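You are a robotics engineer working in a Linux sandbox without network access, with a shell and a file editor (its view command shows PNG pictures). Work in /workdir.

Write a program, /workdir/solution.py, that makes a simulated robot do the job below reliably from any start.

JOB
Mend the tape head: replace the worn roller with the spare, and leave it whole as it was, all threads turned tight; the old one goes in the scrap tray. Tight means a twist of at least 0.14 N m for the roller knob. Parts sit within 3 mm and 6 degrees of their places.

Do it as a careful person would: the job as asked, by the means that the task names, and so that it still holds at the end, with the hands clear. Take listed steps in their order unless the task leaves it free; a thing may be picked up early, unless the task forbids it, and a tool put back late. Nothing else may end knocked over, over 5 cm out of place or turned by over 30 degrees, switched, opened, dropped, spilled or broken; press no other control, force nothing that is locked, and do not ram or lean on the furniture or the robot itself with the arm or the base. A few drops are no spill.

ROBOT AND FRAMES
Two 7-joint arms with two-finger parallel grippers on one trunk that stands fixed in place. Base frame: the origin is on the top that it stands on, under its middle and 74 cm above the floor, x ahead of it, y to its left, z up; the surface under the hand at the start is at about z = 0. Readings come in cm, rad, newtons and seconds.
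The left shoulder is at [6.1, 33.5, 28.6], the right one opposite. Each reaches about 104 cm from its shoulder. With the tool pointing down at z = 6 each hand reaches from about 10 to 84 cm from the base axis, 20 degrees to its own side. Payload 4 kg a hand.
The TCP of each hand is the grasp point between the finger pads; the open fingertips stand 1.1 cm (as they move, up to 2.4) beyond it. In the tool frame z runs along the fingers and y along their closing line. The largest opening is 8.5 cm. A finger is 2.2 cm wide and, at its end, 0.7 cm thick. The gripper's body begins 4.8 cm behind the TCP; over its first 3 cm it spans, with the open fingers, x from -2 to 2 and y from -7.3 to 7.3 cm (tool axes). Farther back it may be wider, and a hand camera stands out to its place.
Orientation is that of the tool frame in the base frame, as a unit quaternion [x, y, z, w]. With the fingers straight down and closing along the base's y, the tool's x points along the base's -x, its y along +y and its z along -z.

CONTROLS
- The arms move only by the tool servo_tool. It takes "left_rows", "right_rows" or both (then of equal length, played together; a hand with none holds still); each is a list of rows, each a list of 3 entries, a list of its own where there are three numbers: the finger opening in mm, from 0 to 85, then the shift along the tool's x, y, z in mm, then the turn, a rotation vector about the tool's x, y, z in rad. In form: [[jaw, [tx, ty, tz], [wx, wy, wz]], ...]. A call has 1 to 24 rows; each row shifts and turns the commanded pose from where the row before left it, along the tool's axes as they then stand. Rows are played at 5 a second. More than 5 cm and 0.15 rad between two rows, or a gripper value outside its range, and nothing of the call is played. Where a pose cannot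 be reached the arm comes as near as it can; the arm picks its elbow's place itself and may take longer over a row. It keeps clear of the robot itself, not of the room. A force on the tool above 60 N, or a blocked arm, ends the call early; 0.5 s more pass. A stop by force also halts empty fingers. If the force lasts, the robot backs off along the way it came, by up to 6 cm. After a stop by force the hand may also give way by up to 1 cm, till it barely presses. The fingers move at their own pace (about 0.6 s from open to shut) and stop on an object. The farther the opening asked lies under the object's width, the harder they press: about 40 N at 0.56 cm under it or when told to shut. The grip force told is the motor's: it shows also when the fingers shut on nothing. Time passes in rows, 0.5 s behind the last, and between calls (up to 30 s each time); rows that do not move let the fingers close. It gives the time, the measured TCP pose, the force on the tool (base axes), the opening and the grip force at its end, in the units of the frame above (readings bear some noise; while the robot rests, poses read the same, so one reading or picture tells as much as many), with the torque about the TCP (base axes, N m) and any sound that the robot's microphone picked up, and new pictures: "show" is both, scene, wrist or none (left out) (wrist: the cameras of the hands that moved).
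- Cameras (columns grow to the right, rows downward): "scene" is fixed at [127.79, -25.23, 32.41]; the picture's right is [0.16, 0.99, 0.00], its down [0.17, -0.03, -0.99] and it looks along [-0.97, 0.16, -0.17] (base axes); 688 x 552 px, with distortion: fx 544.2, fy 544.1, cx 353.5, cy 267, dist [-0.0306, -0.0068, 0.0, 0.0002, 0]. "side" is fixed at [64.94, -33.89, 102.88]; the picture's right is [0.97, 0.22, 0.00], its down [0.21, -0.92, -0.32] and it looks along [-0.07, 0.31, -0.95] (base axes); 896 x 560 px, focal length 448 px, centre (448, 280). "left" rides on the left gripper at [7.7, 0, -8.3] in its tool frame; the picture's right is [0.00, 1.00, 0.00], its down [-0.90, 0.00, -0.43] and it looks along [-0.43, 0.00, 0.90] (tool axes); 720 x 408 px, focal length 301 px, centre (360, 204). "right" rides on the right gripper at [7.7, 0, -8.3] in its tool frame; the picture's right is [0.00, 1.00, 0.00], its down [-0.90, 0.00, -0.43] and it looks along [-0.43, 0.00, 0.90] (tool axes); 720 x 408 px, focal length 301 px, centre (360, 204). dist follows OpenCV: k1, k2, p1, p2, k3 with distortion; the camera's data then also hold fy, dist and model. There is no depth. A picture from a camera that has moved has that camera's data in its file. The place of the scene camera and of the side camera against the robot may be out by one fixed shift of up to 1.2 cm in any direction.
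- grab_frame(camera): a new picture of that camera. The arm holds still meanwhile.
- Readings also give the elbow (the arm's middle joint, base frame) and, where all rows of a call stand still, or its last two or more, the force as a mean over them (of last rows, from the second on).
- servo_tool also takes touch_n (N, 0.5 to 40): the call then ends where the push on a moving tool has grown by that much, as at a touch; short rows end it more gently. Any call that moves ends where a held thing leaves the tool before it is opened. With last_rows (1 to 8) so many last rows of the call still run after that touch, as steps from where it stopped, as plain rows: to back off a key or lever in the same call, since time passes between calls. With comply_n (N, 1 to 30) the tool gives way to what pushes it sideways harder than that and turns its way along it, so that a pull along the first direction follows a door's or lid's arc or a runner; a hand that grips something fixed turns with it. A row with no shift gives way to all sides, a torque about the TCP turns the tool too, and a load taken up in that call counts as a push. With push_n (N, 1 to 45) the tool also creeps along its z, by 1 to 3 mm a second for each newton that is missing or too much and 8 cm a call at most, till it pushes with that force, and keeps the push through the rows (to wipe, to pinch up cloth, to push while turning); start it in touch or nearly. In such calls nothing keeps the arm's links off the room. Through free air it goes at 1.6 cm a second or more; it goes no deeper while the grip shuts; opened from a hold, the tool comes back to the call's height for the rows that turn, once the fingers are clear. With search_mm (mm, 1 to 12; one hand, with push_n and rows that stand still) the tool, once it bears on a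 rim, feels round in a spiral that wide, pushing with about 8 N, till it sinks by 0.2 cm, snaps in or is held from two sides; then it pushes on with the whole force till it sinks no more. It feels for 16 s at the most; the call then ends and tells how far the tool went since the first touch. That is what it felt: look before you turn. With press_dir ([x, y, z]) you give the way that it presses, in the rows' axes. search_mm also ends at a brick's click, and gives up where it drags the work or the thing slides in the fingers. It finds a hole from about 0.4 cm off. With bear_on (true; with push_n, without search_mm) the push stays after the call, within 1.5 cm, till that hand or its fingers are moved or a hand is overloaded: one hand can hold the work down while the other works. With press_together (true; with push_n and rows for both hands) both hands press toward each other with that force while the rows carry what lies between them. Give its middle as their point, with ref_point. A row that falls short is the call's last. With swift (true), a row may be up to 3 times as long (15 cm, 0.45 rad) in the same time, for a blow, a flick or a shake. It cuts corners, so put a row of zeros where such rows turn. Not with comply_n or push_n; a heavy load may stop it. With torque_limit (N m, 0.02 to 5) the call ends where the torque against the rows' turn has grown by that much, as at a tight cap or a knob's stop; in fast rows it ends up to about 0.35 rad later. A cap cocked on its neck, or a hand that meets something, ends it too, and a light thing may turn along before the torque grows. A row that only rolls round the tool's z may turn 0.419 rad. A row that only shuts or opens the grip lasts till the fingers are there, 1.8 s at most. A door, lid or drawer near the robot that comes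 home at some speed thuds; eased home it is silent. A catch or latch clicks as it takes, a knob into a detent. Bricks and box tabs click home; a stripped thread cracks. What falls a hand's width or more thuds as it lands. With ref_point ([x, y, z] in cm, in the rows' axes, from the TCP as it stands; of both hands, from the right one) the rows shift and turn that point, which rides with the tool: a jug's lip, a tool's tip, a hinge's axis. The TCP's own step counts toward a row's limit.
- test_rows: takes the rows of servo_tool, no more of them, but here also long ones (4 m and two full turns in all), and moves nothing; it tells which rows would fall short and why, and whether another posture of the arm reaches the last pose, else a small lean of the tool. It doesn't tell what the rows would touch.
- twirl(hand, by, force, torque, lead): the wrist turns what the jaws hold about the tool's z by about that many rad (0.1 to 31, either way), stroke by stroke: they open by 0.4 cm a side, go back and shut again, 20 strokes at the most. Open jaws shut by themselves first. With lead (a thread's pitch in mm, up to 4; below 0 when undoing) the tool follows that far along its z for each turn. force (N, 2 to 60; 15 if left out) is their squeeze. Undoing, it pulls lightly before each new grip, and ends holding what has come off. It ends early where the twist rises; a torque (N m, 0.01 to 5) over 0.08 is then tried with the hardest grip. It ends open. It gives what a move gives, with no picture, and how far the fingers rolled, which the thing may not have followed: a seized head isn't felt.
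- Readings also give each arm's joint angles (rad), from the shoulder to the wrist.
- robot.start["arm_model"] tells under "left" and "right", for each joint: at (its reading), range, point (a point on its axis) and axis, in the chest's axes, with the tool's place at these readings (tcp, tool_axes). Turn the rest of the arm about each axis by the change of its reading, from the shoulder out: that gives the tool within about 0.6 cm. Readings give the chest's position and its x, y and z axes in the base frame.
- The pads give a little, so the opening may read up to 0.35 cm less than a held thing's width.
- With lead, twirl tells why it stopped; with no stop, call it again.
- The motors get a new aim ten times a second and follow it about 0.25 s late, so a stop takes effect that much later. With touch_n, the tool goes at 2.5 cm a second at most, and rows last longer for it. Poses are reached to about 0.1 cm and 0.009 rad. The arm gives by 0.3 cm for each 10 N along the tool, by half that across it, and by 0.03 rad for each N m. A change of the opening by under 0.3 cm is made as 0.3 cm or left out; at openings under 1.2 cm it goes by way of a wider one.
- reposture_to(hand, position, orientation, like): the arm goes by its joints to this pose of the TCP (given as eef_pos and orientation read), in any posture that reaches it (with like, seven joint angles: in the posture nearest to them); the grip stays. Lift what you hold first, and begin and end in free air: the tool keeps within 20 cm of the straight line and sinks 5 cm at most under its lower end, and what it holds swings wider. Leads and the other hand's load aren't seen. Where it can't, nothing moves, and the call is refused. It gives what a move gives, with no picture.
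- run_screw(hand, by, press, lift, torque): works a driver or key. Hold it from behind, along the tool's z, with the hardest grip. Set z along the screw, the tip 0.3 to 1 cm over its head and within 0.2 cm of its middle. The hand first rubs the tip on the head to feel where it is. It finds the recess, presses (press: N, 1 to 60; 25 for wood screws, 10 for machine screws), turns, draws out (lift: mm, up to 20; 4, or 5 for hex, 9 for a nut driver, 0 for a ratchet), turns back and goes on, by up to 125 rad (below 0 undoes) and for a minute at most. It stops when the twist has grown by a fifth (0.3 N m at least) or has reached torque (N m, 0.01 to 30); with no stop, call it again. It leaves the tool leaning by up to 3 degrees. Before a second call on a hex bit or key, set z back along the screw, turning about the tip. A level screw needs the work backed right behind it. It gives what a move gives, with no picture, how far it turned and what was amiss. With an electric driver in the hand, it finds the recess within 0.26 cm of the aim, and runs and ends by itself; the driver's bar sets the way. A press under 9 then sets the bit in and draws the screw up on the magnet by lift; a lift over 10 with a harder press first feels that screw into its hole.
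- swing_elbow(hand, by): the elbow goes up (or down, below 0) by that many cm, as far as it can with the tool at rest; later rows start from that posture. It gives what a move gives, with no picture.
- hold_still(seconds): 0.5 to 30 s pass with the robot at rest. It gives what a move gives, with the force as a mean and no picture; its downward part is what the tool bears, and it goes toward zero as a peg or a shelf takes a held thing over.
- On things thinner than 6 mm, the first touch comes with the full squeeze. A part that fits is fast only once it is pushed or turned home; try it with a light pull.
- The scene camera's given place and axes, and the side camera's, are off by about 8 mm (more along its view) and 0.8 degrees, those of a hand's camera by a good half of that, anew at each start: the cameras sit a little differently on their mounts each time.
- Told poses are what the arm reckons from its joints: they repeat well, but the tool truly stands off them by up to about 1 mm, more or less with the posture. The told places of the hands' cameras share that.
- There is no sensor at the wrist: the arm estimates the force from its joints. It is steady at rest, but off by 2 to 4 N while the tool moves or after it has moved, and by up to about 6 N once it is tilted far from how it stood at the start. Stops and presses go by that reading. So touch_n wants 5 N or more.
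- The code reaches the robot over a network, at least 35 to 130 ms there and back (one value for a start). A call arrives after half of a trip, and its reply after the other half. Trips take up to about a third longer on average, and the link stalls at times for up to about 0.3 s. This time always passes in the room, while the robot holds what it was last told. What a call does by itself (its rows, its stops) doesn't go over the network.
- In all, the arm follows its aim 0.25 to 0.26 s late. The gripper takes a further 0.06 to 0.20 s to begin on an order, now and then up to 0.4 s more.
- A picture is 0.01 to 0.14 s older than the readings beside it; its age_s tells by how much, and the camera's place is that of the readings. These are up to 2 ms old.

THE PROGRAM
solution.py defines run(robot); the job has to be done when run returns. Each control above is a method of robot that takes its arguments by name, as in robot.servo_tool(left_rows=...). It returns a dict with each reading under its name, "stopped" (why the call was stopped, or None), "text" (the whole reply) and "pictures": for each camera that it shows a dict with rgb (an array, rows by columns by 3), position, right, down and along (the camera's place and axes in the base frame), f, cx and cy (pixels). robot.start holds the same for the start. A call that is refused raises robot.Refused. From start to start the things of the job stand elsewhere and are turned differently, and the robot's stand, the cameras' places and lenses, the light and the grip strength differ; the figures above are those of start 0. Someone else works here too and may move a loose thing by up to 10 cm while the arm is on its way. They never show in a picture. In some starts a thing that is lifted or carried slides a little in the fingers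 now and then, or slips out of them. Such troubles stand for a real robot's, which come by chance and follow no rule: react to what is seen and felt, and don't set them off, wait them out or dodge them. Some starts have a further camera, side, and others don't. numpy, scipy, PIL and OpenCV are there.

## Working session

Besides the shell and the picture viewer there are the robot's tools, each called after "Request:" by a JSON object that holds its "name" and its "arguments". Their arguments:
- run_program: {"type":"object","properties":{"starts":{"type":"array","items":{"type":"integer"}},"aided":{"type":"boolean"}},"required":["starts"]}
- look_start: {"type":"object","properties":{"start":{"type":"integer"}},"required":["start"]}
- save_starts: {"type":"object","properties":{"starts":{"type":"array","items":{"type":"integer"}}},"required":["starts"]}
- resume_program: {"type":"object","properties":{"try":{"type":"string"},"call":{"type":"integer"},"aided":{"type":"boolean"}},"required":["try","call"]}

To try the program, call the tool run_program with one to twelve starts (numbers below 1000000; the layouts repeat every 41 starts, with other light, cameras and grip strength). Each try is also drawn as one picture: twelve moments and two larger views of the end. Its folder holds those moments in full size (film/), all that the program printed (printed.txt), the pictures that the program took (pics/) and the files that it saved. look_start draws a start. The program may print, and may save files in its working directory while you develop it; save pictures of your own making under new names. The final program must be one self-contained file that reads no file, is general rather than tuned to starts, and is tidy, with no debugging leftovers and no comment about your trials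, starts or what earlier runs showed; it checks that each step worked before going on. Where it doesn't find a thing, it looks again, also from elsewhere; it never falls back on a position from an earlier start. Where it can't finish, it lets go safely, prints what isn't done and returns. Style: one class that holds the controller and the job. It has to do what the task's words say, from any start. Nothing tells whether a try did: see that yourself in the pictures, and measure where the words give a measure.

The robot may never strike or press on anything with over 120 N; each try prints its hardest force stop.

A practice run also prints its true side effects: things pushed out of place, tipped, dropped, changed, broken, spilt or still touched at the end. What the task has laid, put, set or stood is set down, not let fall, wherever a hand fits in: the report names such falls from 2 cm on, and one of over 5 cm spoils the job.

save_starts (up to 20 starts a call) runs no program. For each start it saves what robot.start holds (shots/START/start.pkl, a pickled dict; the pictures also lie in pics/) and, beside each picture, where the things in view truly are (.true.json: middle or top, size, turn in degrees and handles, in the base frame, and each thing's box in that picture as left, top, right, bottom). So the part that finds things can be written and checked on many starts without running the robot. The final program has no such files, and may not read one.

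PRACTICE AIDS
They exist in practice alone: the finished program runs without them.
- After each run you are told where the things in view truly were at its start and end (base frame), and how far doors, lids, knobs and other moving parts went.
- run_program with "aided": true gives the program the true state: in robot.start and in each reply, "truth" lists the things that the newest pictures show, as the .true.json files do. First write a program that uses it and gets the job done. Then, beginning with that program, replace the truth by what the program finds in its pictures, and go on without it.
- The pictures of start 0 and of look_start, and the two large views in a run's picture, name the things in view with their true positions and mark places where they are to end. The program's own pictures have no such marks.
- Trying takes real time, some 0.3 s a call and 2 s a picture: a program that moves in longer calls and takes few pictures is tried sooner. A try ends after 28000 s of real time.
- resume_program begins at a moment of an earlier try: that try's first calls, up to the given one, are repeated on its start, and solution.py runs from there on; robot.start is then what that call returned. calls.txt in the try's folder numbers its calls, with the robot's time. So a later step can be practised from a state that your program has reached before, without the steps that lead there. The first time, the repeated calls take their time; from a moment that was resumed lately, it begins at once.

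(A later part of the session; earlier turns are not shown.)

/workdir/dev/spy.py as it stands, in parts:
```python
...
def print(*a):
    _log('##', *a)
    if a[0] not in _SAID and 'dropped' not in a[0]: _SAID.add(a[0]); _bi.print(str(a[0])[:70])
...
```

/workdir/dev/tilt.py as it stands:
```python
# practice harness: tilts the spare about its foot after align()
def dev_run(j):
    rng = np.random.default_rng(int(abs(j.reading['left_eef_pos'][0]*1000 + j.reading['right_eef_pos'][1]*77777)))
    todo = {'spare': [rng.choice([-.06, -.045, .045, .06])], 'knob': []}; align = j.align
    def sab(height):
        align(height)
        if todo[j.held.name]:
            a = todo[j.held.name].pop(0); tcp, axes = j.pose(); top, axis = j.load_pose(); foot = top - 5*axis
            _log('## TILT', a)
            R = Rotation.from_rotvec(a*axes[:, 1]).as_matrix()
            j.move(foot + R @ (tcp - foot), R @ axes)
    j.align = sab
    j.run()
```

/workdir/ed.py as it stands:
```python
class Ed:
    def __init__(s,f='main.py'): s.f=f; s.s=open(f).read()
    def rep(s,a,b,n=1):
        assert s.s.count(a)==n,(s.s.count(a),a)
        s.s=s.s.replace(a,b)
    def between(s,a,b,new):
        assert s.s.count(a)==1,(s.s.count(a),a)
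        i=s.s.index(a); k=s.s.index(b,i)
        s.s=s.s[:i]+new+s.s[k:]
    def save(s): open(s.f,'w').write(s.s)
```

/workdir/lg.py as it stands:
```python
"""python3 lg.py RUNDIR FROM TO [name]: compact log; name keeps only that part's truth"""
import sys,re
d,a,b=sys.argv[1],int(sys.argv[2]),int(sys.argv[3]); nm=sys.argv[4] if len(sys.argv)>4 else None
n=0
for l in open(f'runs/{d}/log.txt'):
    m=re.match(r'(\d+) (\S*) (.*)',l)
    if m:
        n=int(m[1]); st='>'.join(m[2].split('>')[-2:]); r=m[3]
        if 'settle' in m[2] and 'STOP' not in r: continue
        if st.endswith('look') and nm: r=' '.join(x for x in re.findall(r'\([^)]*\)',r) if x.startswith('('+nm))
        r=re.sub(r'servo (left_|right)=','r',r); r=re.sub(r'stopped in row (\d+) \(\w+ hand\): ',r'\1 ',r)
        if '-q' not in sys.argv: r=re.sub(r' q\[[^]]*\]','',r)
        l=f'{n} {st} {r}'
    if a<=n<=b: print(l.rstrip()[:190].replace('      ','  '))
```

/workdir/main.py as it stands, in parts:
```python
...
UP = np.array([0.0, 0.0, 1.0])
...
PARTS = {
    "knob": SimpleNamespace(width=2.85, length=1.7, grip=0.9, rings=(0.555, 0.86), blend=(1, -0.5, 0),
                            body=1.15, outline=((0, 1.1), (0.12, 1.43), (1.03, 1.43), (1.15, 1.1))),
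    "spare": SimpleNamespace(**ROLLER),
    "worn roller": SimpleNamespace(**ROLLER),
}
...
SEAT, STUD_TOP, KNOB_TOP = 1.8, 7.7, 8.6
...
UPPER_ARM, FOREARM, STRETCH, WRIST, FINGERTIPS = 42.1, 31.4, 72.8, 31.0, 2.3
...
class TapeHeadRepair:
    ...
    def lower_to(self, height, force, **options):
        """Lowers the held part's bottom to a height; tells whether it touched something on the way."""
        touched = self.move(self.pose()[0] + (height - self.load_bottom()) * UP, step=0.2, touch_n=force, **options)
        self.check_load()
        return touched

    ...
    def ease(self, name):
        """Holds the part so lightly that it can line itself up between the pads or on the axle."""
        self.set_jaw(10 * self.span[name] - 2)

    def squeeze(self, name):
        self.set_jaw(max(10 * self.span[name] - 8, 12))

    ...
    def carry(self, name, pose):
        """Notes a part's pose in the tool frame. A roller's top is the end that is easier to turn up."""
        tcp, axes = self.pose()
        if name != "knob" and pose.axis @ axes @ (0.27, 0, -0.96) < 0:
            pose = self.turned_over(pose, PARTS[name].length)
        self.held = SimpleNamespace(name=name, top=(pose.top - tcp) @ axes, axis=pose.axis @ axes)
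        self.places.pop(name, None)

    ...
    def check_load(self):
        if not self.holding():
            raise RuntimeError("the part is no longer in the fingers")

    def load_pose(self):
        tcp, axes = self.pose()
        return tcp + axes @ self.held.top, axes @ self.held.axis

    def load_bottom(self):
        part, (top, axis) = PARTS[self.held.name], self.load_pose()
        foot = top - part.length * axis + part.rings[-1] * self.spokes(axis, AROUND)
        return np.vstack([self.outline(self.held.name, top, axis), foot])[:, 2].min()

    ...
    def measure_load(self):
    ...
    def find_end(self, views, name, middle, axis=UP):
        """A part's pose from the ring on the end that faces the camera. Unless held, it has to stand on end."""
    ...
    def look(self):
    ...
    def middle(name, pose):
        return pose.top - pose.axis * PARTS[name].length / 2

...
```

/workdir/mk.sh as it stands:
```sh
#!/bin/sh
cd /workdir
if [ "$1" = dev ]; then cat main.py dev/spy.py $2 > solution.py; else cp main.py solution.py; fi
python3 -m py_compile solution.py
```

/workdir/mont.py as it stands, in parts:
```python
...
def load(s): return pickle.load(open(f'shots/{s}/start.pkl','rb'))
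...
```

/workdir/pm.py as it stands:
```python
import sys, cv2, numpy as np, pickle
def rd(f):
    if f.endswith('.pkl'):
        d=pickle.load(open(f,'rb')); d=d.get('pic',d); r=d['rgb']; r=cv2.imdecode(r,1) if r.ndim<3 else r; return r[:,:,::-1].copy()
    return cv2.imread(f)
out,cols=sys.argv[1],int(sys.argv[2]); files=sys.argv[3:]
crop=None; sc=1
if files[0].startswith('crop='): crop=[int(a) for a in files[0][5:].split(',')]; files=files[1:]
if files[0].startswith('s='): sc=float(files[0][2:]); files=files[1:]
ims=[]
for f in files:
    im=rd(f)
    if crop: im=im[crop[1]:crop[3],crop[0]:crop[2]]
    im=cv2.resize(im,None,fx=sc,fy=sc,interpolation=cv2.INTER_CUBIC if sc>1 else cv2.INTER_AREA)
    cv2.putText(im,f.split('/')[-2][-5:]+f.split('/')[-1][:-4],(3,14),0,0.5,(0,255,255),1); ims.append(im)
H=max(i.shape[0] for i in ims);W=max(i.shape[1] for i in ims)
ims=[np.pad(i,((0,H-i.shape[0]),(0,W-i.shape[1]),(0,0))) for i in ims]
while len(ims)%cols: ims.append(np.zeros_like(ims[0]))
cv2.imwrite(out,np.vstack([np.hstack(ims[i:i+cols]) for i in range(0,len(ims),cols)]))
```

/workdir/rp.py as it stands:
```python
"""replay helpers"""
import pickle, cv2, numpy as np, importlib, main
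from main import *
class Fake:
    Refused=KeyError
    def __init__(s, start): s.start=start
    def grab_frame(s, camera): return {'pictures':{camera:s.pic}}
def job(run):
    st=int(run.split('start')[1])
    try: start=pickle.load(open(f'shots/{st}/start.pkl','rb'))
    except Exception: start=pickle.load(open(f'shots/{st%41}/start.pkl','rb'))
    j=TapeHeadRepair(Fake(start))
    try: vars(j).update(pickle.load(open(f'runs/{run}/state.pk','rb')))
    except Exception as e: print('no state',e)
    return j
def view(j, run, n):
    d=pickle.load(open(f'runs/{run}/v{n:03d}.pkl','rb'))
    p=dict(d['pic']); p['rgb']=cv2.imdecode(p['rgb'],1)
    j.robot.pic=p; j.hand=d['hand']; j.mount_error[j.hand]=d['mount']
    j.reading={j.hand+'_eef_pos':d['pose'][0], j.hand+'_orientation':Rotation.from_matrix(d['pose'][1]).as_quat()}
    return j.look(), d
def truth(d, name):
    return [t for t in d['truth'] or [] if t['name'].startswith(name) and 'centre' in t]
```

View /workdir/o.png

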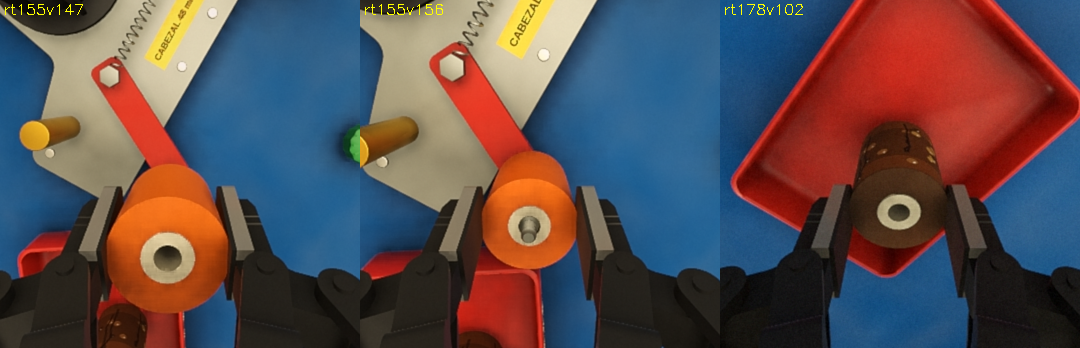

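```bash
cd /workdir && cat > e2.py <<'E'
from ed import Ed
e=Ed()
e.between("    def measure_load(self):","    # ---------------------------------------------------------------- finding things",'''    def measure_load(self):
        """Sees how the part sits between the pads, where it may have slid; tells whether it was seen."""
        self.check_load()
        name, (top, axis), view = self.held.name, self.load_pose(), self.look()
        length = PARTS[name].length
        for share in (0.5, 1.0, 0.1):
            pose = self.find_end([view], name, top - share * length * axis, axis)
            if pose and np.linalg.norm(self.middle(name, pose) - self.pose()[0]) < length / 2 + FINGERTIPS + 0.3:
                self.carry(name, pose)
                return True
        return False

''')
e.rep("""        for _ in range(2):
            if self.load_bottom() > SEAT + 0.4:
                self.ease(name)
                self.squeeze(name)
                self.lower_to(SEAT - 0.3, 12, comply_n=4)
        self.measure_load()
        if self.load_bottom() > SEAT + 1.5:
            raise RuntimeError("the spare does not go on the axle")
""","""        for _ in range(3):
            if self.load_bottom() > SEAT + 0.4:
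                self.lower_to(SEAT - 0.3, 14, comply_n=4)
            self.measure_load()
            if self.load_bottom() < SEAT + 1.0:
                break
            self.ease(name)
            self.squeeze(name)
        else:
            raise RuntimeError("the spare does not go on the axle")
""")
e.save()
E
python3 e2.py; cat > t12.py <<'E'
"""replay measure_load with a nominal prior on all in-hand frames; list misses and big errors"""
from rp import *
import glob,os,sys
from multiprocessing import Pool
def work(run):
    out=[]
    try: j=job(run)
    except Exception: return out
    for f in sorted(glob.glob(f'runs/{run}/v*.pkl')):
        n=int(f[-7:-4]); d=pickle.load(open(f,'rb'))
        if 'measure_load' not in d['stack']: continue
        v,d=view(j,run,n); tcp,R=j.pose()
        c=[t for t in d['truth'] if 'centre' in t and np.linalg.norm(t['centre']-tcp)<5 and t['name'][:4] in('spar','worn','roll')]
        if not c: continue
        t=min(c,key=lambda t:np.linalg.norm(t['centre']-tcp)); name={'spar':'spare','worn':'worn roller','roll':'knob'}[t['name'][:4]]
        if 8<t['tilt']<172: continue
        j.check_load=lambda:None; j.places=dict(j.places)
        j.carry(name,SimpleNamespace(top=tcp-PARTS[name].grip*UP,axis=UP))
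        ok=j.measure_load(); top,axis=j.load_pose(); err=top-axis*PARTS[name].length/2-t['centre']
        slid=(tcp-t['centre'])[2]-PARTS[name].grip-PARTS[name].length/2
        if not ok or np.linalg.norm(err)>0.5 or abs(slid)>1.5: out.append(f"{run} {n} {name} {ok} err {np.linalg.norm(err):.2f} slid {slid:.1f} lean {np.arctan2(R[2,0],-R[2,2]):.2f} tilt {t['tilt']}")
        else: out.append(None)
    return out
if __name__=='__main__':
    with Pool(2) as p: res=sum(p.map(work,[r for r in sorted(os.listdir('runs')) if r[:3] in sys.argv[1:]]),[])
    print(len(res)); print('\n'.join(r for r in res if r))
E
python3 t12.py 023 024 025 026
```

```text
715
023_start54 103 worn roller True err 0.29 slid 1.8 lean 0.91 tilt 4
023_start54 105 worn roller True err 0.27 slid 1.8 lean 0.91 tilt 4
023_start71 101 worn roller True err 0.08 slid 1.9 lean 0.00 tilt 1
023_start71 103 worn roller True err 0.08 slid 2.0 lean 0.00 tilt 1
023_start74 167 spare False err 0.12 slid -0.0 lean -0.40 tilt 0
023_start74 173 spare False err 0.17 slid -0.0 lean -0.40 tilt 1
023_start74 175 spare False err 0.10 slid 0.0 lean -0.40 tilt 1
023_start77 160 spare False err 0.11 slid -0.1 lean -0.40 tilt 0
023_start77 163 spare False err 0.09 slid -0.0 lean -0.40 tilt 0
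023_start77 166 spare False err 0.08 slid -0.0 lean -0.40 tilt 0
024_start108 136 spare True err 1.13 slid 3.1 lean 0.11 tilt 0
024_start108 233 spare True err 0.17 slid 2.5 lean -0.00 tilt 178
024_start108 236 spare True err 0.12 slid 2.3 lean -0.03 tilt 179
024_start108 238 spare True err 0.17 slid 2.4 lean -0.04 tilt 180
024_start108 241 spare True err 0.15 slid 2.4 lean -0.03 tilt 180
024_start111 220 spare False err 0.56 slid -0.1 lean -0.57 tilt 4
024_start111 223 spare False err 0.58 slid -0.1 lean -0.57 tilt 3
024_start111 246 spare True err 0.12 slid 2.2 lean -0.00 tilt 0
024_start119 263 spare True err 0.18 slid 2.1 lean -0.00 tilt 1
024_start121 103 worn roller False err 0.16 slid -0.0 lean 0.00 tilt 0
024_start88 101 worn roller False err 0.08 slid -0.1 lean 0.00 tilt 1
024_start88 103 worn roller False err 0.09 slid -0.0 lean -0.00 tilt 0
026_start155 156 spare True err 0.21 slid 3.1 lean 0.24 tilt 0
026_start155 159 spare True err 0.17 slid 3.0 lean 0.24 tilt 0
026_start155 162 spare True err 0.18 slid 3.1 lean 0.30 tilt 3
026_start155 164 spare True err 0.18 slid 3.1 lean 0.30 tilt 1
026_start156 143 spare False err 0.08 slid 0.0 lean -0.60 tilt 0
026_start156 146 spare False err 0.09 slid -0.0 lean -0.60 tilt 1
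026_start156 149 spare False err 0.12 slid -0.0 lean -0.60 tilt 1
026_start157 135 spare True err 0.12 slid 2.0 lean 0.60 tilt 1
026_start157 138 spare True err 0.10 slid 1.9 lean 0.61 tilt 2
026_start157 140 spare True err 0.11 slid 1.9 lean 0.61 tilt 0
026_start157 179 spare True err 0.09 slid 2.6 lean 0.06 tilt 0
026_start159 162 spare False err 0.23 slid -0.0 lean -0.40 tilt 0
026_start159 165 spare False err 0.26 slid 0.0 lean -0.40 tilt 0
026_start159 167 spare False err 0.18 slid 0.0 lean -0.40 tilt 0
026_start176 158 spare True err 0.10 slid 2.7 lean 0.70 tilt 0
026_start176 161 spare True err 0.12 slid 2.7 lean 0.68 tilt 2
026_start176 163 spare True err 0.15 slid 2.6 lean 0.68 tilt 2
026_start178 102 worn roller True err 0.19 slid 3.0 lean -0.00 tilt 1
026_start178 104 worn roller True err 0.22 slid 3.0 lean -0.00 tilt 1
026_start178 113 worn roller True err 0.19 slid 3.0 lean -0.00 tilt 1
026_start178 115 worn roller True err 0.14 slid 3.0 lean -0.00 tilt 1
026_start178 124 worn roller True err 0.21 slid 3.0 lean -0.00 tilt 1
026_start178 126 worn roller True err 0.18 slid 3.0 lean -0.00 tilt 1
026_start178 135 worn roller True err 0.21 slid 3.0 lean 0.00 tilt 1
026_start178 137 worn roller True err 0.21 slid 3.0 lean 0.00 tilt 1
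026_start178 146 worn roller True err 0.21 slid 3.0 lean 0.00 tilt 1
026_start178 148 worn roller True err 0.20 slid 3.0 lean -0.00 tilt 1
026_start178 157 worn roller True err 0.26 slid 2.9 lean -0.00 tilt 1
026_start178 159 worn roller True err 0.22 slid 3.0 lean -0.00 tilt 1
026_start178 168 worn roller True err 0.24 slid 3.0 lean 0.00 tilt 1
026_start178 170 worn roller True err 0.17 slid 3.0 lean 0.00 tilt 0
026_start178 179 worn roller True err 0.16 slid 3.0 lean 0.00 tilt 1
026_start178 181 worn roller True err 0.15 slid 3.0 lean -0.00 tilt 1
026_start178 190 worn roller True err 0.11 slid 3.0 lean -0.00 tilt 1
026_start178 192 worn roller True err 0.17 slid 3.0 lean -0.00 tilt 1
026_start178 201 worn roller True err 0.18 slid 3.0 lean -0.01 tilt 1
026_start178 203 worn roller True err 0.19 slid 3.1 lean -0.01 tilt 1
026_start178 212 worn roller True err 0.19 slid 3.0 lean -0.00 tilt 1
026_start178 214 worn roller True err 0.21 slid 3.0 lean -0.00 tilt 1
026_start178 223 worn roller True err 0.17 slid 3.0 lean -0.01 tilt 1
026_start178 225 worn roller True err 0.14 slid 3.0 lean -0.01 tilt 1
026_start178 228 worn roller True err 0.19 slid 3.0 lean -0.00 tilt 1
026_start178 230 worn roller True err 0.19 slid 3.0 lean 0.00 tilt 1
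026_start178 235 worn roller True err 0.24 slid 3.0 lean -0.00 tilt 1
026_start178 237 worn roller True err 0.15 slid 3.0 lean -0.00 tilt 1
026_start178 242 worn roller True err 0.14 slid 3.0 lean 0.00 tilt 1
026_start178 244 worn roller True err 0.19 slid 3.0 lean 0.00 tilt 1
026_start55 167 spare True err 0.15 slid 2.9 lean 0.14 tilt 0
```

```bash
cd /workdir && python3 pm.py o.png 4 crop=230,110,490,408 s=1.3 runs/024_start108/v136.pkl runs/024_start121/v103.pkl runs/024_start88/v101.pkl runs/024_start88/v103.pkl; python3 lg.py 024_start108 130 140 spare | cut -c1-150
```

```text
130 has_moved>look (spare,[74.4,-17.0,2.5],0,-80.0)
  has_moved False
131 lift>set_jaw r2 t370 p[74.29,-17.11,3.51] F[0.2,-0.2,0.6] Tz0.13 g4.49/0.0
132 lift>set_jaw r2 t372 p[74.29,-17.1,3.51] F[0.1,-0.1,0.5] Tz0.13 g4.0/6.0
133 lift>move r3 t373 p[74.28,-17.15,4.09] F[0.2,0.6,-1.7] Tz-0.04 g4.0/5.9
134 squeeze>set_jaw r2 t374 p[74.29,-17.15,4.09] F[-0.3,0.7,-1.7] Tz-0.07 g4.0/34.5
135 lift>move r3 t375 p[74.3,-17.06,6.61] F[-0.6,0.3,-0.9] Tz-0.08 g3.93/0.1
136 measure_load>look (spare,[74.5,-17.0,2.5],0,-92.0)
  find_end {top: [74.31,-17.1,6.13],axis: [0.0,0.0,1.0]}
  stance {place: [46.4,-14.13,5.3],turn: 0.0,lean: 0.11,opening: 56.0,room: 1.43,score: 1.2}
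138 fit_spare>travel r1 t376 p[74.32,-17.06,8.15] F[0.5,0.6,-0.5] Tz0.04 g3.84/30.7
## DROP spare [74.32, -17.06, 8.15] 1 17
139 fit_spare>travel r3 t377 p[71.76,-16.59,7.88] F[0.8,-0.6,-0.1] Tz-0.02 g4.79/0.1
140 travel>set_jaw r2 t378 p[71.77,-16.61,7.84] F[1.0,-0.6,0.3] Tz0.08 g3.2/0.0
## fit_spare: dropped
```

View /workdir/o.png

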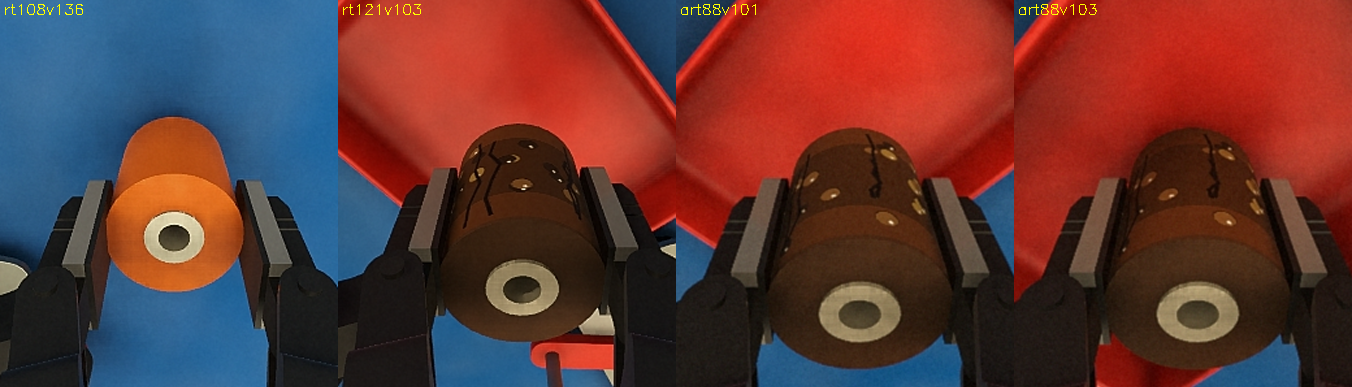

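```bash
cd /workdir && cat > e3.py <<'E'
from ed import Ed
e=Ed()
e.rep("""        doubt = 1.2 if self.measure_load() else 2.0
        tcp, axes = self.pose()
        if min(self.load_bottom(), (tcp + FINGERTIPS * axes[:, 2])[2]) > floor + doubt:
""","""        tcp, axes = self.pose()
        if self.measure_load() and min(self.load_bottom(), (tcp + FINGERTIPS * axes[:, 2])[2]) > floor + 1.2:
""")
e.save()
E
python3 e3.py; ./mk.sh dev dev/tilt.py
```

```text
(no output)
```

Request:
{"name": "run_program", "arguments": {"starts": [178,161,162,163,164,165,166,167,168,169,170,171], "aided": true}}

```text
start 178: the program ran to its end; ended at 638 s after 204 calls; force stops 0; side effects: none; picture: runs/027_start178/film.png
truly, at the start (base frame, cm): spare middle [68.6, 6.1, 2.5], turned -130.0 degrees; wiping roller middle [68.5, -9.0, 4.3], turned 0.0 degrees; roller knob middle [51.5, -9.0, 7.8], turned 0.0 degrees; roller knob middle [68.5, -9.0, 7.8], turned 0.0 degrees; worn roller middle [51.5, -9.0, 4.3], turned 0.0 degrees; scrap tray top [26.5, -6.1, 0.4], turned 24.0 degrees; tape head leaflet middle [59.4, 25.5, 13.3], turned -12.0 degrees; scrap tray middle [26.5, -6.1, 1.5], turned 24.0 degrees
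truly, at the end (base frame, cm): spare middle [51.5, -9.0, 4.3], turned -104.0 degrees; wiping roller middle [68.5, -9.0, 4.3], turned 0.0 degrees; roller knob middle [51.5, -9.0, 7.8], turned -52.0 degrees; roller knob middle [68.5, -9.0, 7.8], turned 0.0 degrees; worn roller middle [26.1, -5.9, 2.9], turned 37.0 degrees; scrap tray top [26.5, -6.1, 0.4], turned 24.0 degrees
The knob held a twist of 0.36 N m.
The tape head is mended.

start 161: the program ran to its end; ended at 666 s after 238 calls; force stops 0; side effects: none; picture: runs/027_start161/film.png
truly, at the start (base frame, cm): spare middle [63.2, -15.7, 2.5], turned -98.0 degrees; wiping roller middle [68.5, -9.0, 4.3], turned 0.0 degrees; roller knob middle [51.5, -9.0, 7.8], turned 0.0 degrees; roller knob middle [68.5, -9.0, 7.8], turned 0.0 degrees; worn roller middle [51.5, -9.0, 4.3], turned 0.0 degrees; scrap tray top [37.6, -0.2, 0.4], turned 0.0 degrees; scrap tray middle [37.6, -0.2, 1.5], turned 0.0 degrees; tape head leaflet middle [67.7, 27.2, 13.3], turned -17.0 degrees
truly, at the end (base frame, cm): spare middle [51.5, -9.0, 4.3], turned -87.0 degrees; wiping roller middle [68.5, -9.0, 4.3], turned 0.0 degrees; roller knob middle [51.5, -9.0, 7.8], turned -51.0 degrees; roller knob middle [68.5, -9.0, 7.8], turned 0.0 degrees; worn roller middle [36.9, -0.9, 2.9], turned 18.0 degrees; scrap tray top [37.6, -0.2, 0.4], turned 0.0 degrees
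The knob held a twist of 0.46 N m.
The tape head is mended.

start 162: the program ran to its end; ended at 640 s after 222 calls; force stops 0; side effects: none; picture: runs/027_start162/film.png
truly, at the start (base frame, cm): spare middle [28.5, -17.8, 2.5], turned -128.0 degrees; wiping roller middle [21.0, -8.5, 4.3], turned -90.0 degrees; roller knob middle [21.0, 8.5, 7.8], turned -90.0 degrees; roller knob middle [21.0, -8.5, 7.8], turned -90.0 degrees; worn roller middle [21.0, 8.5, 4.3], turned -90.0 degrees; scrap tray top [24.8, 22.6, 0.4], turned -74.0 degrees; tape head leaflet middle [55.7, -5.1, 13.3], turned -71.0 degrees; scrap tray middle [24.8, 22.6, 1.5], turned -74.0 degrees
truly, at the end (base frame, cm): spare middle [21.0, 8.4, 4.3], turned -102.0 degrees; wiping roller middle [21.0, -8.5, 4.3], turned -90.0 degrees; roller knob middle [21.0, 8.5, 7.8], turned -130.0 degrees; roller knob middle [21.0, -8.5, 7.8], turned -90.0 degrees; worn roller middle [25.0, 21.9, 2.9], turned -95.0 degrees; scrap tray top [24.8, 22.6, 0.4], turned -74.0 degrees; tape head leaflet middle [55.7, -5.1, 13.3], turned -71.0 degrees
The knob held a twist of 0.47 N m.
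The tape head is mended.

start 163: the program ran to its end; ended at 637 s after 216 calls; force stops 0; side effects: none; picture: runs/027_start163/film.png
truly, at the start (base frame, cm): spare middle [43.3, 20.1, 2.5], turned -160.0 degrees; wiping roller middle [41.5, 9.0, 4.3], turned 180.0 degrees; roller knob middle [58.5, 9.0, 7.8], turned 180.0 degrees; roller knob middle [41.5, 9.0, 7.8], turned 180.0 degrees; worn roller middle [58.5, 9.0, 4.3], turned 180.0 degrees; scrap tray top [75.9, 16.3, 0.4], turned -158.0 degrees; tape head leaflet middle [58.9, -19.7, 13.3], turned -174.0 degrees
truly, at the end (base frame, cm): spare middle [58.5, 8.9, 4.3], turned -165.0 degrees; wiping roller middle [41.5, 9.0, 4.3], turned 180.0 degrees; roller knob middle [58.5, 9.0, 7.8], turned 98.0 degrees; roller knob middle [41.5, 9.0, 7.8], turned 180.0 degrees; worn roller middle [75.9, 16.0, 2.9], turned -175.0 degrees; scrap tray top [75.9, 16.3, 0.4], turned -158.0 degrees
The knob held a twist of 0.41 N m.
The tape head is mended.

start 164: the program ran to its end; ended at 627 s after 210 calls; force stops 0; side effects: none; picture: runs/027_start164/film.png
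truly, at the start (base frame, cm): spare middle [59.8, -21.2, 2.5], turned 30.0 degrees; wiping roller middle [58.5, -9.0, 4.3], turned 0.0 degrees; roller knob middle [41.5, -9.0, 7.8], turned 0.0 degrees; roller knob middle [58.5, -9.0, 7.8], turned 0.0 degrees; worn roller middle [41.5, -9.0, 4.3], turned 0.0 degrees; scrap tray top [19.8, 1.0, 0.4], turned 29.0 degrees; tape head leaflet middle [53.6, 25.3, 13.3], turned 11.0 degrees
truly, at the end (base frame, cm): spare middle [41.6, -9.0, 4.3], turned 52.0 degrees; wiping roller middle [58.5, -9.0, 4.3], turned 0.0 degrees; roller knob middle [41.5, -9.0, 7.8], turned -45.0 degrees; roller knob middle [58.5, -9.0, 7.8], turned 0.0 degrees; worn roller middle [20.1, 1.2, 2.9], turned 40.0 degrees; scrap tray top [19.8, 1.0, 0.4], turned 29.0 degrees
The knob held a twist of 0.41 N m.
The tape head is mended.

start 165: the program ran to its end; ended at 640 s after 229 calls; force stops 0; side effects: none; picture: runs/027_start165/film.png
truly, at the start (base frame, cm): spare middle [65.7, -19.8, 2.5], turned -148.0 degrees; wiping roller middle [63.5, -9.0, 4.3], turned 0.0 degrees; roller knob middle [46.5, -9.0, 7.8], turned 0.0 degrees; roller knob middle [63.5, -9.0, 7.8], turned 0.0 degrees; worn roller middle [46.5, -9.0, 4.3], turned 0.0 degrees; tape head leaflet middle [60.4, 19.3, 13.3], turned -3.0 degrees; scrap tray middle [25.5, 0.7, 1.5], turned 29.0 degrees
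truly, at the end (base frame, cm): spare middle [46.5, -9.1, 4.3], turned -130.0 degrees; wiping roller middle [63.5, -9.0, 4.3], turned 0.0 degrees; roller knob middle [46.5, -9.0, 7.8], turned -49.0 degrees; roller knob middle [63.5, -9.0, 7.8], turned 0.0 degrees; worn roller middle [25.0, 0.1, 2.9], turned 41.0 degrees; scrap tray top [25.5, 0.7, 0.4], turned 29.0 degrees
The knob held a twist of 0.39 N m.
The tape head is mended.

start 166: the program ran to its end; ended at 622 s after 210 calls; force stops 0; side effects: none; picture: runs/027_start166/film.png
truly, at the start (base frame, cm): spare middle [73.3, -12.4, 2.5], turned -69.0 degrees; wiping roller middle [63.5, -14.0, 4.3], turned 0.0 degrees; roller knob middle [46.5, -14.0, 7.8], turned 0.0 degrees; roller knob middle [63.5, -14.0, 7.8], turned 0.0 degrees; worn roller middle [46.5, -14.0, 4.3], turned 0.0 degrees; scrap tray top [22.2, -14.7, 0.4], turned -21.0 degrees; tape head leaflet middle [63.8, 21.8, 13.3], turned 6.0 degrees; scrap tray middle [22.2, -14.7, 1.5], turned -21.0 degrees
truly, at the end (base frame, cm): spare middle [46.5, -14.0, 4.3], turned -60.0 degrees; wiping roller middle [63.5, -14.0, 4.3], turned 0.0 degrees; roller knob middle [46.5, -14.0, 7.8], turned -43.0 degrees; roller knob middle [63.5, -14.0, 7.8], turned 0.0 degrees; worn roller middle [21.9, -15.0, 2.9], turned 23.0 degrees; scrap tray top [22.2, -14.7, 0.4], turned -21.0 degrees
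The knob held a twist of 0.36 N m.
The tape head is mended.

start 167: the program ran to its end; ended at 649 s after 206 calls; force stops 0; side effects: none; picture: runs/027_start167/film.png
truly, at the start (base frame, cm): spare middle [64.3, -16.1, 2.5], turned 7.0 degrees; wiping roller middle [73.5, -14.0, 4.3], turned 0.0 degrees; roller knob middle [56.5, -14.0, 7.8], turned 0.0 degrees; roller knob middle [73.5, -14.0, 7.8], turned 0.0 degrees; worn roller middle [56.5, -14.0, 4.3], turned 0.0 degrees; scrap tray top [39.8, -4.2, 0.4], turned -17.0 degrees; scrap tray middle [39.8, -4.2, 1.5], turned -17.0 degrees; tape head leaflet middle [69.2, 22.7, 13.3], turned 4.0 degrees
truly, at the end (base frame, cm): spare middle [56.6, -14.0, 4.3], turned 36.0 degrees; wiping roller middle [73.5, -14.0, 4.3], turned 0.0 degrees; roller knob middle [56.5, -14.0, 7.8], turned -58.0 degrees; roller knob middle [73.5, -14.0, 7.8], turned 0.0 degrees; worn roller middle [39.0, -4.0, 2.9], turned 26.0 degrees; scrap tray top [39.8, -4.2, 0.4], turned -17.0 degrees
The knob held a twist of 0.40 N m.
The tape head is mended.

start 168: the program ran to its end; ended at 620 s after 224 calls; force stops 0; side effects: none; picture: runs/027_start168/film.png
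truly, at the start (base frame, cm): spare middle [56.6, -23.1, 2.5], turned 19.0 degrees; wiping roller middle [63.5, -14.0, 4.3], turned 0.0 degrees; roller knob middle [46.5, -14.0, 7.8], turned 0.0 degrees; roller knob middle [63.5, -14.0, 7.8], turned 0.0 degrees; worn roller middle [46.5, -14.0, 4.3], turned 0.0 degrees; scrap tray top [27.6, -7.6, 0.4], turned 9.0 degrees; tape head leaflet middle [56.3, 14.9, 13.3], turned -11.0 degrees; scrap tray middle [27.6, -7.6, 1.5], turned 9.0 degrees
truly, at the end (base frame, cm): spare middle [46.5, -14.0, 4.3], turned 33.0 degrees; wiping roller middle [63.5, -14.0, 4.3], turned 0.0 degrees; roller knob middle [46.5, -14.0, 7.8], turned -46.0 degrees; roller knob middle [63.5, -14.0, 7.8], turned 0.0 degrees; worn roller middle [27.0, -8.0, 2.9], turned 25.0 degrees; scrap tray top [27.6, -7.6, 0.4], turned 9.0 degrees
The knob held a twist of 0.44 N m.
The tape head is mended.

start 169: the program ran to its end; ended at 645 s after 240 calls; force stops 0; side effects: none; picture: runs/027_start169/film.png
truly, at the start (base frame, cm): spare middle [88.7, -10.3, 2.5], turned 98.0 degrees; wiping roller middle [63.5, -14.0, 4.3], turned 0.0 degrees; roller knob middle [46.5, -14.0, 7.8], turned 0.0 degrees; roller knob middle [63.5, -14.0, 7.8], turned 0.0 degrees; worn roller middle [46.5, -14.0, 4.3], turned 0.0 degrees; scrap tray top [28.2, -7.4, 0.4], turned -22.0 degrees; tape head leaflet middle [54.6, 18.5, 13.3], turned 15.0 degrees; scrap tray middle [28.2, -7.4, 1.5], turned -22.0 degrees
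truly, at the end (base frame, cm): spare middle [46.4, -14.0, 4.3], turned 108.0 degrees; wiping roller middle [63.5, -14.0, 4.3], turned 0.0 degrees; roller knob middle [46.5, -14.0, 7.8], turned -25.0 degrees; roller knob middle [63.5, -14.0, 7.8], turned 0.0 degrees; worn roller middle [28.0, -7.9, 2.9], turned 25.0 degrees; scrap tray top [28.2, -7.4, 0.4], turned -22.0 degrees
The knob held a twist of 0.43 N m.
The tape head is mended.

start 170: the program ran to its end; ended at 643 s after 218 calls; force stops 0; side effects: none; picture: runs/027_start170/film.png
truly, at the start (base frame, cm): spare middle [70.2, -2.1, 2.5], turned -71.0 degrees; wiping roller middle [63.5, -14.0, 4.3], turned 0.0 degrees; roller knob middle [46.5, -14.0, 7.8], turned 0.0 degrees; roller knob middle [63.5, -14.0, 7.8], turned 0.0 degrees; worn roller middle [46.5, -14.0, 4.3], turned 0.0 degrees; scrap tray top [33.3, -16.2, 0.4], turned -1.0 degrees; tape head leaflet middle [59.2, 20.4, 13.3], turned 5.0 degrees; scrap tray middle [33.3, -16.2, 1.5], turned -1.0 degrees
truly, at the end (base frame, cm): spare middle [46.5, -14.0, 4.3], turned -70.0 degrees; wiping roller middle [63.5, -14.0, 4.3], turned 0.0 degrees; roller knob middle [46.5, -14.0, 7.8], turned -56.0 degrees; roller knob middle [63.5, -14.0, 7.8], turned 0.0 degrees; worn roller middle [33.1, -16.9, 2.9], turned 17.0 degrees; scrap tray top [33.3, -16.2, 0.4], turned -1.0 degrees
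The knob held a twist of 0.38 N m.
The tape head is mended.

start 171: the program ran to its end; ended at 641 s after 213 calls; force stops 0; side effects: none; picture: runs/027_start171/film.png
truly, at the start (base frame, cm): spare middle [23.3, 12.8, 2.5], turned 123.0 degrees; wiping roller middle [41.5, 9.0, 4.3], turned -180.0 degrees; roller knob middle [58.5, 9.0, 7.8], turned 180.0 degrees; roller knob middle [41.5, 9.0, 7.8], turned 180.0 degrees; worn roller middle [58.5, 9.0, 4.3], turned 180.0 degrees; scrap tray top [75.5, 11.8, 0.4], turned -161.0 degrees; tape head leaflet middle [62.7, -20.9, 13.3], turned -167.0 degrees
truly, at the end (base frame, cm): spare middle [58.5, 9.0, 4.3], turned 147.0 degrees; wiping roller middle [41.5, 9.0, 4.3], turned -180.0 degrees; roller knob middle [58.5, 9.0, 7.8], turned 103.0 degrees; roller knob middle [41.5, 9.0, 7.8], turned 180.0 degrees; worn roller middle [75.2, 12.0, 2.9], turned -173.0 degrees; scrap tray top [75.6, 11.7, 0.4], turned -161.0 degrees
The knob held a twist of 0.43 N m.
The tape head is mended.
```

```bash
cd /workdir && cp main.py dev/main_v9.py; ./mk.sh dev; du -sh runs; df -h . | tail -1; cat tr.py
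```

```text
11G	runs
/dev/vda        252G   13G   69G  16% /
"""troubles of runs, compressed"""
import sys,glob,itertools,re
for f in sorted(glob.glob(f'runs/{sys.argv[1]}*/log.txt')):
    L=[];n=0
    for l in open(f):
        m=re.match(r'(\d+) ',l)
        if m: n=int(m[1])
        if l.startswith('##') and 'dropped' not in l: L.append((l[3:].strip()[:62],n))
    k=0;out=[]
    for t,g in itertools.groupby(L,key=lambda a:a[0]):
        g=list(g); out.append(f"[{g[0][1]}] {t}"+(f" x{len(g)}" if len(g)>1 else ''))
    print('==',f[5:-8]); print('   '+'\n   '.join(out[:int(sys.argv[2]) if len(sys.argv)>2 else 99]))
```

Request:
{"name": "run_program", "arguments": {"starts": [1000,1001,1002,1003,1004,1005,1006,1007,1008,1009,1010,1011], "aided": true}}

```text
start 1000: the program ran to its end; ended at 694 s after 286 calls; force stops 0; side effects: none; picture: runs/028_start1000/film.png
truly, at the start (base frame, cm): spare middle [85.0, -1.7, 2.5], turned 40.0 degrees; wiping roller middle [68.5, -9.0, 4.3], turned 0.0 degrees; roller knob middle [51.5, -9.0, 7.8], turned 0.0 degrees; roller knob middle [68.5, -9.0, 7.8], turned 0.0 degrees; worn roller middle [51.5, -9.0, 4.3], turned 0.0 degrees; scrap tray top [37.4, -7.8, 0.4], turned -17.0 degrees; tape head leaflet middle [51.2, 18.8, 13.3], turned 12.0 degrees; scrap tray middle [37.4, -7.8, 1.5], turned -17.0 degrees
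truly, at the end (base frame, cm): spare middle [51.6, -9.0, 4.3], turned 63.0 degrees; wiping roller middle [68.5, -9.0, 4.3], turned 0.0 degrees; roller knob middle [51.5, -9.0, 7.8], turned -67.0 degrees; roller knob middle [68.5, -9.0, 7.8], turned 0.0 degrees; worn roller middle [37.1, -7.9, 2.9], turned 11.0 degrees; scrap tray top [37.4, -7.8, 0.4], turned -17.0 degrees
The knob held a twist of 0.36 N m.
The tape head is mended.

start 1001: the program ran to its end; ended at 632 s after 208 calls; force stops 0; side effects: none; picture: runs/028_start1001/film.png
truly, at the start (base frame, cm): spare middle [65.1, -15.7, 2.5], turned 166.0 degrees; wiping roller middle [73.5, -9.0, 4.3], turned 0.0 degrees; roller knob middle [56.5, -9.0, 7.8], turned 0.0 degrees; roller knob middle [73.5, -9.0, 7.8], turned 0.0 degrees; worn roller middle [56.5, -9.0, 4.3], turned 0.0 degrees; scrap tray top [39.4, -7.5, 0.4], turned 33.0 degrees; scrap tray middle [39.4, -7.5, 1.5], turned 33.0 degrees; tape head leaflet middle [73.7, 26.9, 13.3], turned 6.0 degrees
truly, at the end (base frame, cm): spare middle [56.6, -9.0, 4.3], turned 175.0 degrees; wiping roller middle [73.5, -9.0, 4.3], turned 0.0 degrees; roller knob middle [56.5, -9.0, 7.8], turned -52.0 degrees; roller knob middle [73.5, -9.0, 7.8], turned 0.0 degrees; worn roller middle [39.0, -8.0, 2.9], turned 46.0 degrees; scrap tray top [39.4, -7.5, 0.4], turned 33.0 degrees
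The knob held a twist of 0.42 N m.
The tape head is mended.

start 1002: the program ran to its end; ended at 680 s after 254 calls; force stops 0; side effects: none; picture: runs/028_start1002/film.png
truly, at the start (base frame, cm): spare middle [84.7, -8.0, 2.5], turned -19.0 degrees; wiping roller middle [68.5, -9.0, 4.3], turned 0.0 degrees; roller knob middle [51.5, -9.0, 7.8], turned 0.0 degrees; roller knob middle [68.5, -9.0, 7.8], turned 0.0 degrees; worn roller middle [51.5, -9.0, 4.3], turned 0.0 degrees; scrap tray top [32.5, 8.0, 0.4], turned -11.0 degrees; scrap tray middle [32.5, 8.0, 1.5], turned -11.0 degrees; tape head leaflet middle [71.1, 18.0, 13.3], turned -8.0 degrees
truly, at the end (base frame, cm): spare middle [51.6, -9.0, 4.3], turned -10.0 degrees; wiping roller middle [68.5, -9.0, 4.3], turned 0.0 degrees; roller knob middle [51.5, -9.0, 7.8], turned -52.0 degrees; roller knob middle [68.5, -9.0, 7.8], turned 0.0 degrees; worn roller middle [32.1, 8.2, 2.9], turned 30.0 degrees; scrap tray top [32.5, 8.0, 0.4], turned -11.0 degrees
The knob held a twist of 0.44 N m.
The tape head is mended.

start 1003: the program ran to its end; ended at 663 s after 220 calls; force stops 0; side effects: none; picture: runs/028_start1003/film.png
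truly, at the start (base frame, cm): spare middle [7.7, -11.0, 2.5], turned -47.0 degrees; wiping roller middle [21.0, -8.5, 4.3], turned -90.0 degrees; roller knob middle [21.0, 8.5, 7.8], turned -90.0 degrees; roller knob middle [21.0, -8.5, 7.8], turned -90.0 degrees; worn roller middle [21.0, 8.5, 4.3], turned -90.0 degrees; scrap tray top [22.7, 26.4, 0.4], turned -92.0 degrees; tape head leaflet middle [50.6, -6.0, 13.3], turned -105.0 degrees; scrap tray middle [22.7, 26.4, 1.5], turned -92.0 degrees
truly, at the end (base frame, cm): spare middle [21.0, 8.6, 4.3], turned -51.0 degrees; wiping roller middle [21.0, -8.5, 4.3], turned -90.0 degrees; roller knob middle [21.0, 8.5, 7.8], turned -149.0 degrees; roller knob middle [21.0, -8.5, 7.8], turned -90.0 degrees; worn roller middle [22.2, 26.2, 2.9], turned -109.0 degrees; scrap tray top [22.7, 26.4, 0.4], turned -92.0 degrees; tape head leaflet middle [50.6, -6.0, 13.3], turned -105.0 degrees
The knob held a twist of 0.48 N m.
The tape head is mended.

start 1004: the program ran to its end; ended at 646 s after 228 calls; force stops 0; side effects: none; picture: runs/028_start1004/film.png
truly, at the start (base frame, cm): spare middle [53.2, -0.1, 2.5], turned 133.0 degrees; wiping roller middle [54.8, 13.8, 4.3], turned 45.0 degrees; roller knob middle [42.8, 1.8, 7.8], turned 45.0 degrees; roller knob middle [54.8, 13.8, 7.8], turned 45.0 degrees; worn roller middle [42.8, 1.8, 4.3], turned 45.0 degrees; scrap tray top [38.1, -10.8, 0.4], turned 58.0 degrees; tape head leaflet middle [34.5, 32.2, 13.3], turned 45.0 degrees; scrap tray middle [38.1, -10.8, 1.5], turned 58.0 degrees
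truly, at the end (base frame, cm): spare middle [42.8, 1.8, 4.3], turned 136.0 degrees; wiping roller middle [54.8, 13.8, 4.3], turned 45.0 degrees; roller knob middle [42.8, 1.8, 7.8], turned -6.0 degrees; roller knob middle [54.8, 13.8, 7.8], turned 45.0 degrees; worn roller middle [37.9, -10.9, 2.9], turned 25.0 degrees; scrap tray top [38.1, -10.8, 0.4], turned 58.0 degrees
The knob held a twist of 0.36 N m.
The tape head is mended.

start 1005: the program ran to its end; ended at 652 s after 226 calls; force stops 0; side effects: none; picture: runs/028_start1005/film.png
truly, at the start (base frame, cm): spare middle [66.7, -25.7, 2.5], turned 52.0 degrees; wiping roller middle [68.5, -9.0, 4.3], turned 0.0 degrees; roller knob middle [51.5, -9.0, 7.8], turned 0.0 degrees; roller knob middle [68.5, -9.0, 7.8], turned 0.0 degrees; worn roller middle [51.5, -9.0, 4.3], turned 0.0 degrees; scrap tray top [27.3, 5.1, 0.4], turned -3.0 degrees; tape head leaflet middle [67.0, 26.8, 13.3], turned -13.0 degrees; scrap tray middle [27.3, 5.1, 1.5], turned -3.0 degrees
truly, at the end (base frame, cm): spare middle [51.5, -9.0, 4.3], turned 71.0 degrees; wiping roller middle [68.5, -9.0, 4.3], turned 0.0 degrees; roller knob middle [51.5, -9.0, 7.8], turned -52.0 degrees; roller knob middle [68.5, -9.0, 7.8], turned 0.0 degrees; worn roller middle [27.1, 5.1, 2.9], turned 33.0 degrees; scrap tray top [27.3, 5.1, 0.4], turned -3.0 degrees
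The knob held a twist of 0.42 N m.
The tape head is mended.

start 1006: the program ran to its end; ended at 653 s after 232 calls; force stops 0; side effects: none; picture: runs/028_start1006/film.png
truly, at the start (base frame, cm): spare middle [63.6, -14.3, 2.5], turned -116.0 degrees; wiping roller middle [73.5, -9.0, 4.3], turned 0.0 degrees; roller knob middle [56.5, -9.0, 7.8], turned 0.0 degrees; roller knob middle [73.5, -9.0, 7.8], turned 0.0 degrees; worn roller middle [56.5, -9.0, 4.3], turned 0.0 degrees; scrap tray top [34.6, -11.6, 0.4], turned 39.0 degrees; tape head leaflet middle [56.7, 23.9, 13.3], turned -17.0 degrees; scrap tray middle [34.6, -11.6, 1.5], turned 39.0 degrees
truly, at the end (base frame, cm): spare middle [56.5, -9.0, 4.3], turned -109.0 degrees; wiping roller middle [73.5, -9.0, 4.3], turned 0.0 degrees; roller knob middle [56.5, -9.0, 7.8], turned -54.0 degrees; roller knob middle [73.5, -9.0, 7.8], turned 0.0 degrees; worn roller middle [34.0, -11.9, 2.9], turned -24.0 degrees; scrap tray top [34.6, -11.6, 0.4], turned 39.0 degrees
fit_spare: stopped in row 4 (right hand): the held thing left the tool
The knob held a twist of 0.41 N m.
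The tape head is mended.

start 1007: the program ran to its end; ended at 680 s after 265 calls; force stops 0; side effects: none; picture: runs/028_start1007/film.png
truly, at the start (base frame, cm): spare middle [84.8, -9.5, 2.5], turned 48.0 degrees; wiping roller middle [63.5, -9.0, 4.3], turned 0.0 degrees; roller knob middle [46.5, -9.0, 7.8], turned 0.0 degrees; roller knob middle [63.5, -9.0, 7.8], turned 0.0 degrees; worn roller middle [46.5, -9.0, 4.3], turned 0.0 degrees; scrap tray top [22.1, 6.4, 0.4], turned 31.0 degrees; tape head leaflet middle [62.5, 24.6, 13.3], turned -2.0 degrees; scrap tray middle [22.1, 6.4, 1.5], turned 31.0 degrees
truly, at the end (base frame, cm): spare middle [46.5, -9.0, 4.3], turned 63.0 degrees; wiping roller middle [63.5, -9.0, 4.3], turned 0.0 degrees; roller knob middle [46.5, -9.0, 7.8], turned -40.0 degrees; roller knob middle [63.5, -9.0, 7.8], turned 0.0 degrees; worn roller middle [22.0, 5.9, 2.9], turned 43.0 degrees; scrap tray top [22.1, 6.4, 0.4], turned 31.0 degrees
The knob held a twist of 0.53 N m.
The tape head is mended.

start 1008: the program ran to its end; ended at 662 s after 233 calls; force stops 0; side effects: none; picture: runs/028_start1008/film.png
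truly, at the start (base frame, cm): spare middle [45.4, 10.0, 2.5], turned -85.0 degrees; wiping roller middle [51.5, 9.0, 4.3], turned 180.0 degrees; roller knob middle [68.5, 9.0, 7.8], turned 180.0 degrees; roller knob middle [51.5, 9.0, 7.8], turned 180.0 degrees; worn roller middle [68.5, 9.0, 4.3], turned 180.0 degrees; scrap tray top [89.9, 3.2, 0.4], turned 149.0 degrees; tape head leaflet middle [72.6, -22.8, 13.3], turned -175.0 degrees
truly, at the end (base frame, cm): spare middle [68.6, 9.0, 4.3], turned -84.0 degrees; wiping roller middle [51.5, 9.0, 4.3], turned 180.0 degrees; roller knob middle [68.5, 9.0, 7.8], turned 92.0 degrees; roller knob middle [51.5, 9.0, 7.8], turned 180.0 degrees; worn roller middle [90.0, 2.8, 2.9], turned -151.0 degrees; scrap tray top [89.9, 3.2, 0.4], turned 149.0 degrees
The knob held a twist of 0.39 N m.
The tape head is mended.

start 1009: the program ran to its end; ended at 640 s after 222 calls; force stops 0; side effects: none; picture: runs/028_start1009/film.png
truly, at the start (base frame, cm): spare middle [56.5, 18.5, 2.5], turned 127.0 degrees; wiping roller middle [41.5, 9.0, 4.3], turned 180.0 degrees; roller knob middle [58.5, 9.0, 7.8], turned 180.0 degrees; roller knob middle [41.5, 9.0, 7.8], turned 180.0 degrees; worn roller middle [58.5, 9.0, 4.3], turned 180.0 degrees; scrap tray top [73.9, 12.4, 0.4], turned 168.0 degrees; tape head leaflet middle [58.0, -23.3, 13.3], turned 172.0 degrees
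truly, at the end (base frame, cm): spare middle [58.5, 9.0, 4.3], turned 114.0 degrees; wiping roller middle [41.5, 9.0, 4.3], turned 180.0 degrees; roller knob middle [58.5, 9.0, 7.8], turned 121.0 degrees; roller knob middle [41.5, 9.0, 7.8], turned 180.0 degrees; worn roller middle [74.0, 12.1, 2.9], turned 144.0 degrees; scrap tray top [73.9, 12.4, 0.4], turned 168.0 degrees
The knob held a twist of 0.37 N m.
The tape head is mended.

start 1010: the program ran to its end; ended at 620 s after 215 calls; force stops 0; side effects: none; picture: runs/028_start1010/film.png
truly, at the start (base frame, cm): spare middle [74.4, -17.0, 2.5], turned -80.0 degrees; wiping roller middle [63.5, -14.0, 4.3], turned 0.0 degrees; roller knob middle [46.5, -14.0, 7.8], turned 0.0 degrees; roller knob middle [63.5, -14.0, 7.8], turned 0.0 degrees; worn roller middle [46.5, -14.0, 4.3], turned 0.0 degrees; scrap tray top [23.6, -17.5, 0.4], turned -27.0 degrees; tape head leaflet middle [68.0, 17.8, 13.3], turned 7.0 degrees
truly, at the end (base frame, cm): spare middle [46.5, -13.9, 4.3], turned -68.0 degrees; wiping roller middle [63.5, -14.0, 4.3], turned 0.0 degrees; roller knob middle [46.5, -14.0, 7.8], turned -47.0 degrees; roller knob middle [63.5, -14.0, 7.8], turned 0.0 degrees; worn roller middle [23.1, -18.1, 2.9], turned 6.0 degrees; scrap tray top [23.6, -17.5, 0.4], turned -27.0 degrees
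The knob held a twist of 0.51 N m.
The tape head is mended.

start 1011: the program ran to its end; ended at 634 s after 204 calls; force stops 0; side effects: none; picture: runs/028_start1011/film.png
truly, at the start (base frame, cm): spare middle [62.4, -13.5, 2.5], turned 137.0 degrees; wiping roller middle [68.5, -9.0, 4.3], turned 0.0 degrees; roller knob middle [51.5, -9.0, 7.8], turned 0.0 degrees; roller knob middle [68.5, -9.0, 7.8], turned 0.0 degrees; worn roller middle [51.5, -9.0, 4.3], turned 0.0 degrees; scrap tray top [33.6, -10.8, 0.4], turned -14.0 degrees; tape head leaflet middle [64.2, 19.7, 13.3], turned -18.0 degrees; scrap tray middle [33.6, -10.8, 1.5], turned -14.0 degrees
truly, at the end (base frame, cm): spare middle [51.5, -8.9, 4.3], turned 146.0 degrees; wiping roller middle [68.5, -9.0, 4.3], turned 0.0 degrees; roller knob middle [51.5, -9.0, 7.8], turned -52.0 degrees; roller knob middle [68.5, -9.0, 7.8], turned 0.0 degrees; worn roller middle [33.1, -11.0, 2.9], turned 11.0 degrees; scrap tray top [33.6, -10.8, 0.4], turned -14.0 degrees
The knob held a twist of 0.43 N m.
The tape head is mended.
```

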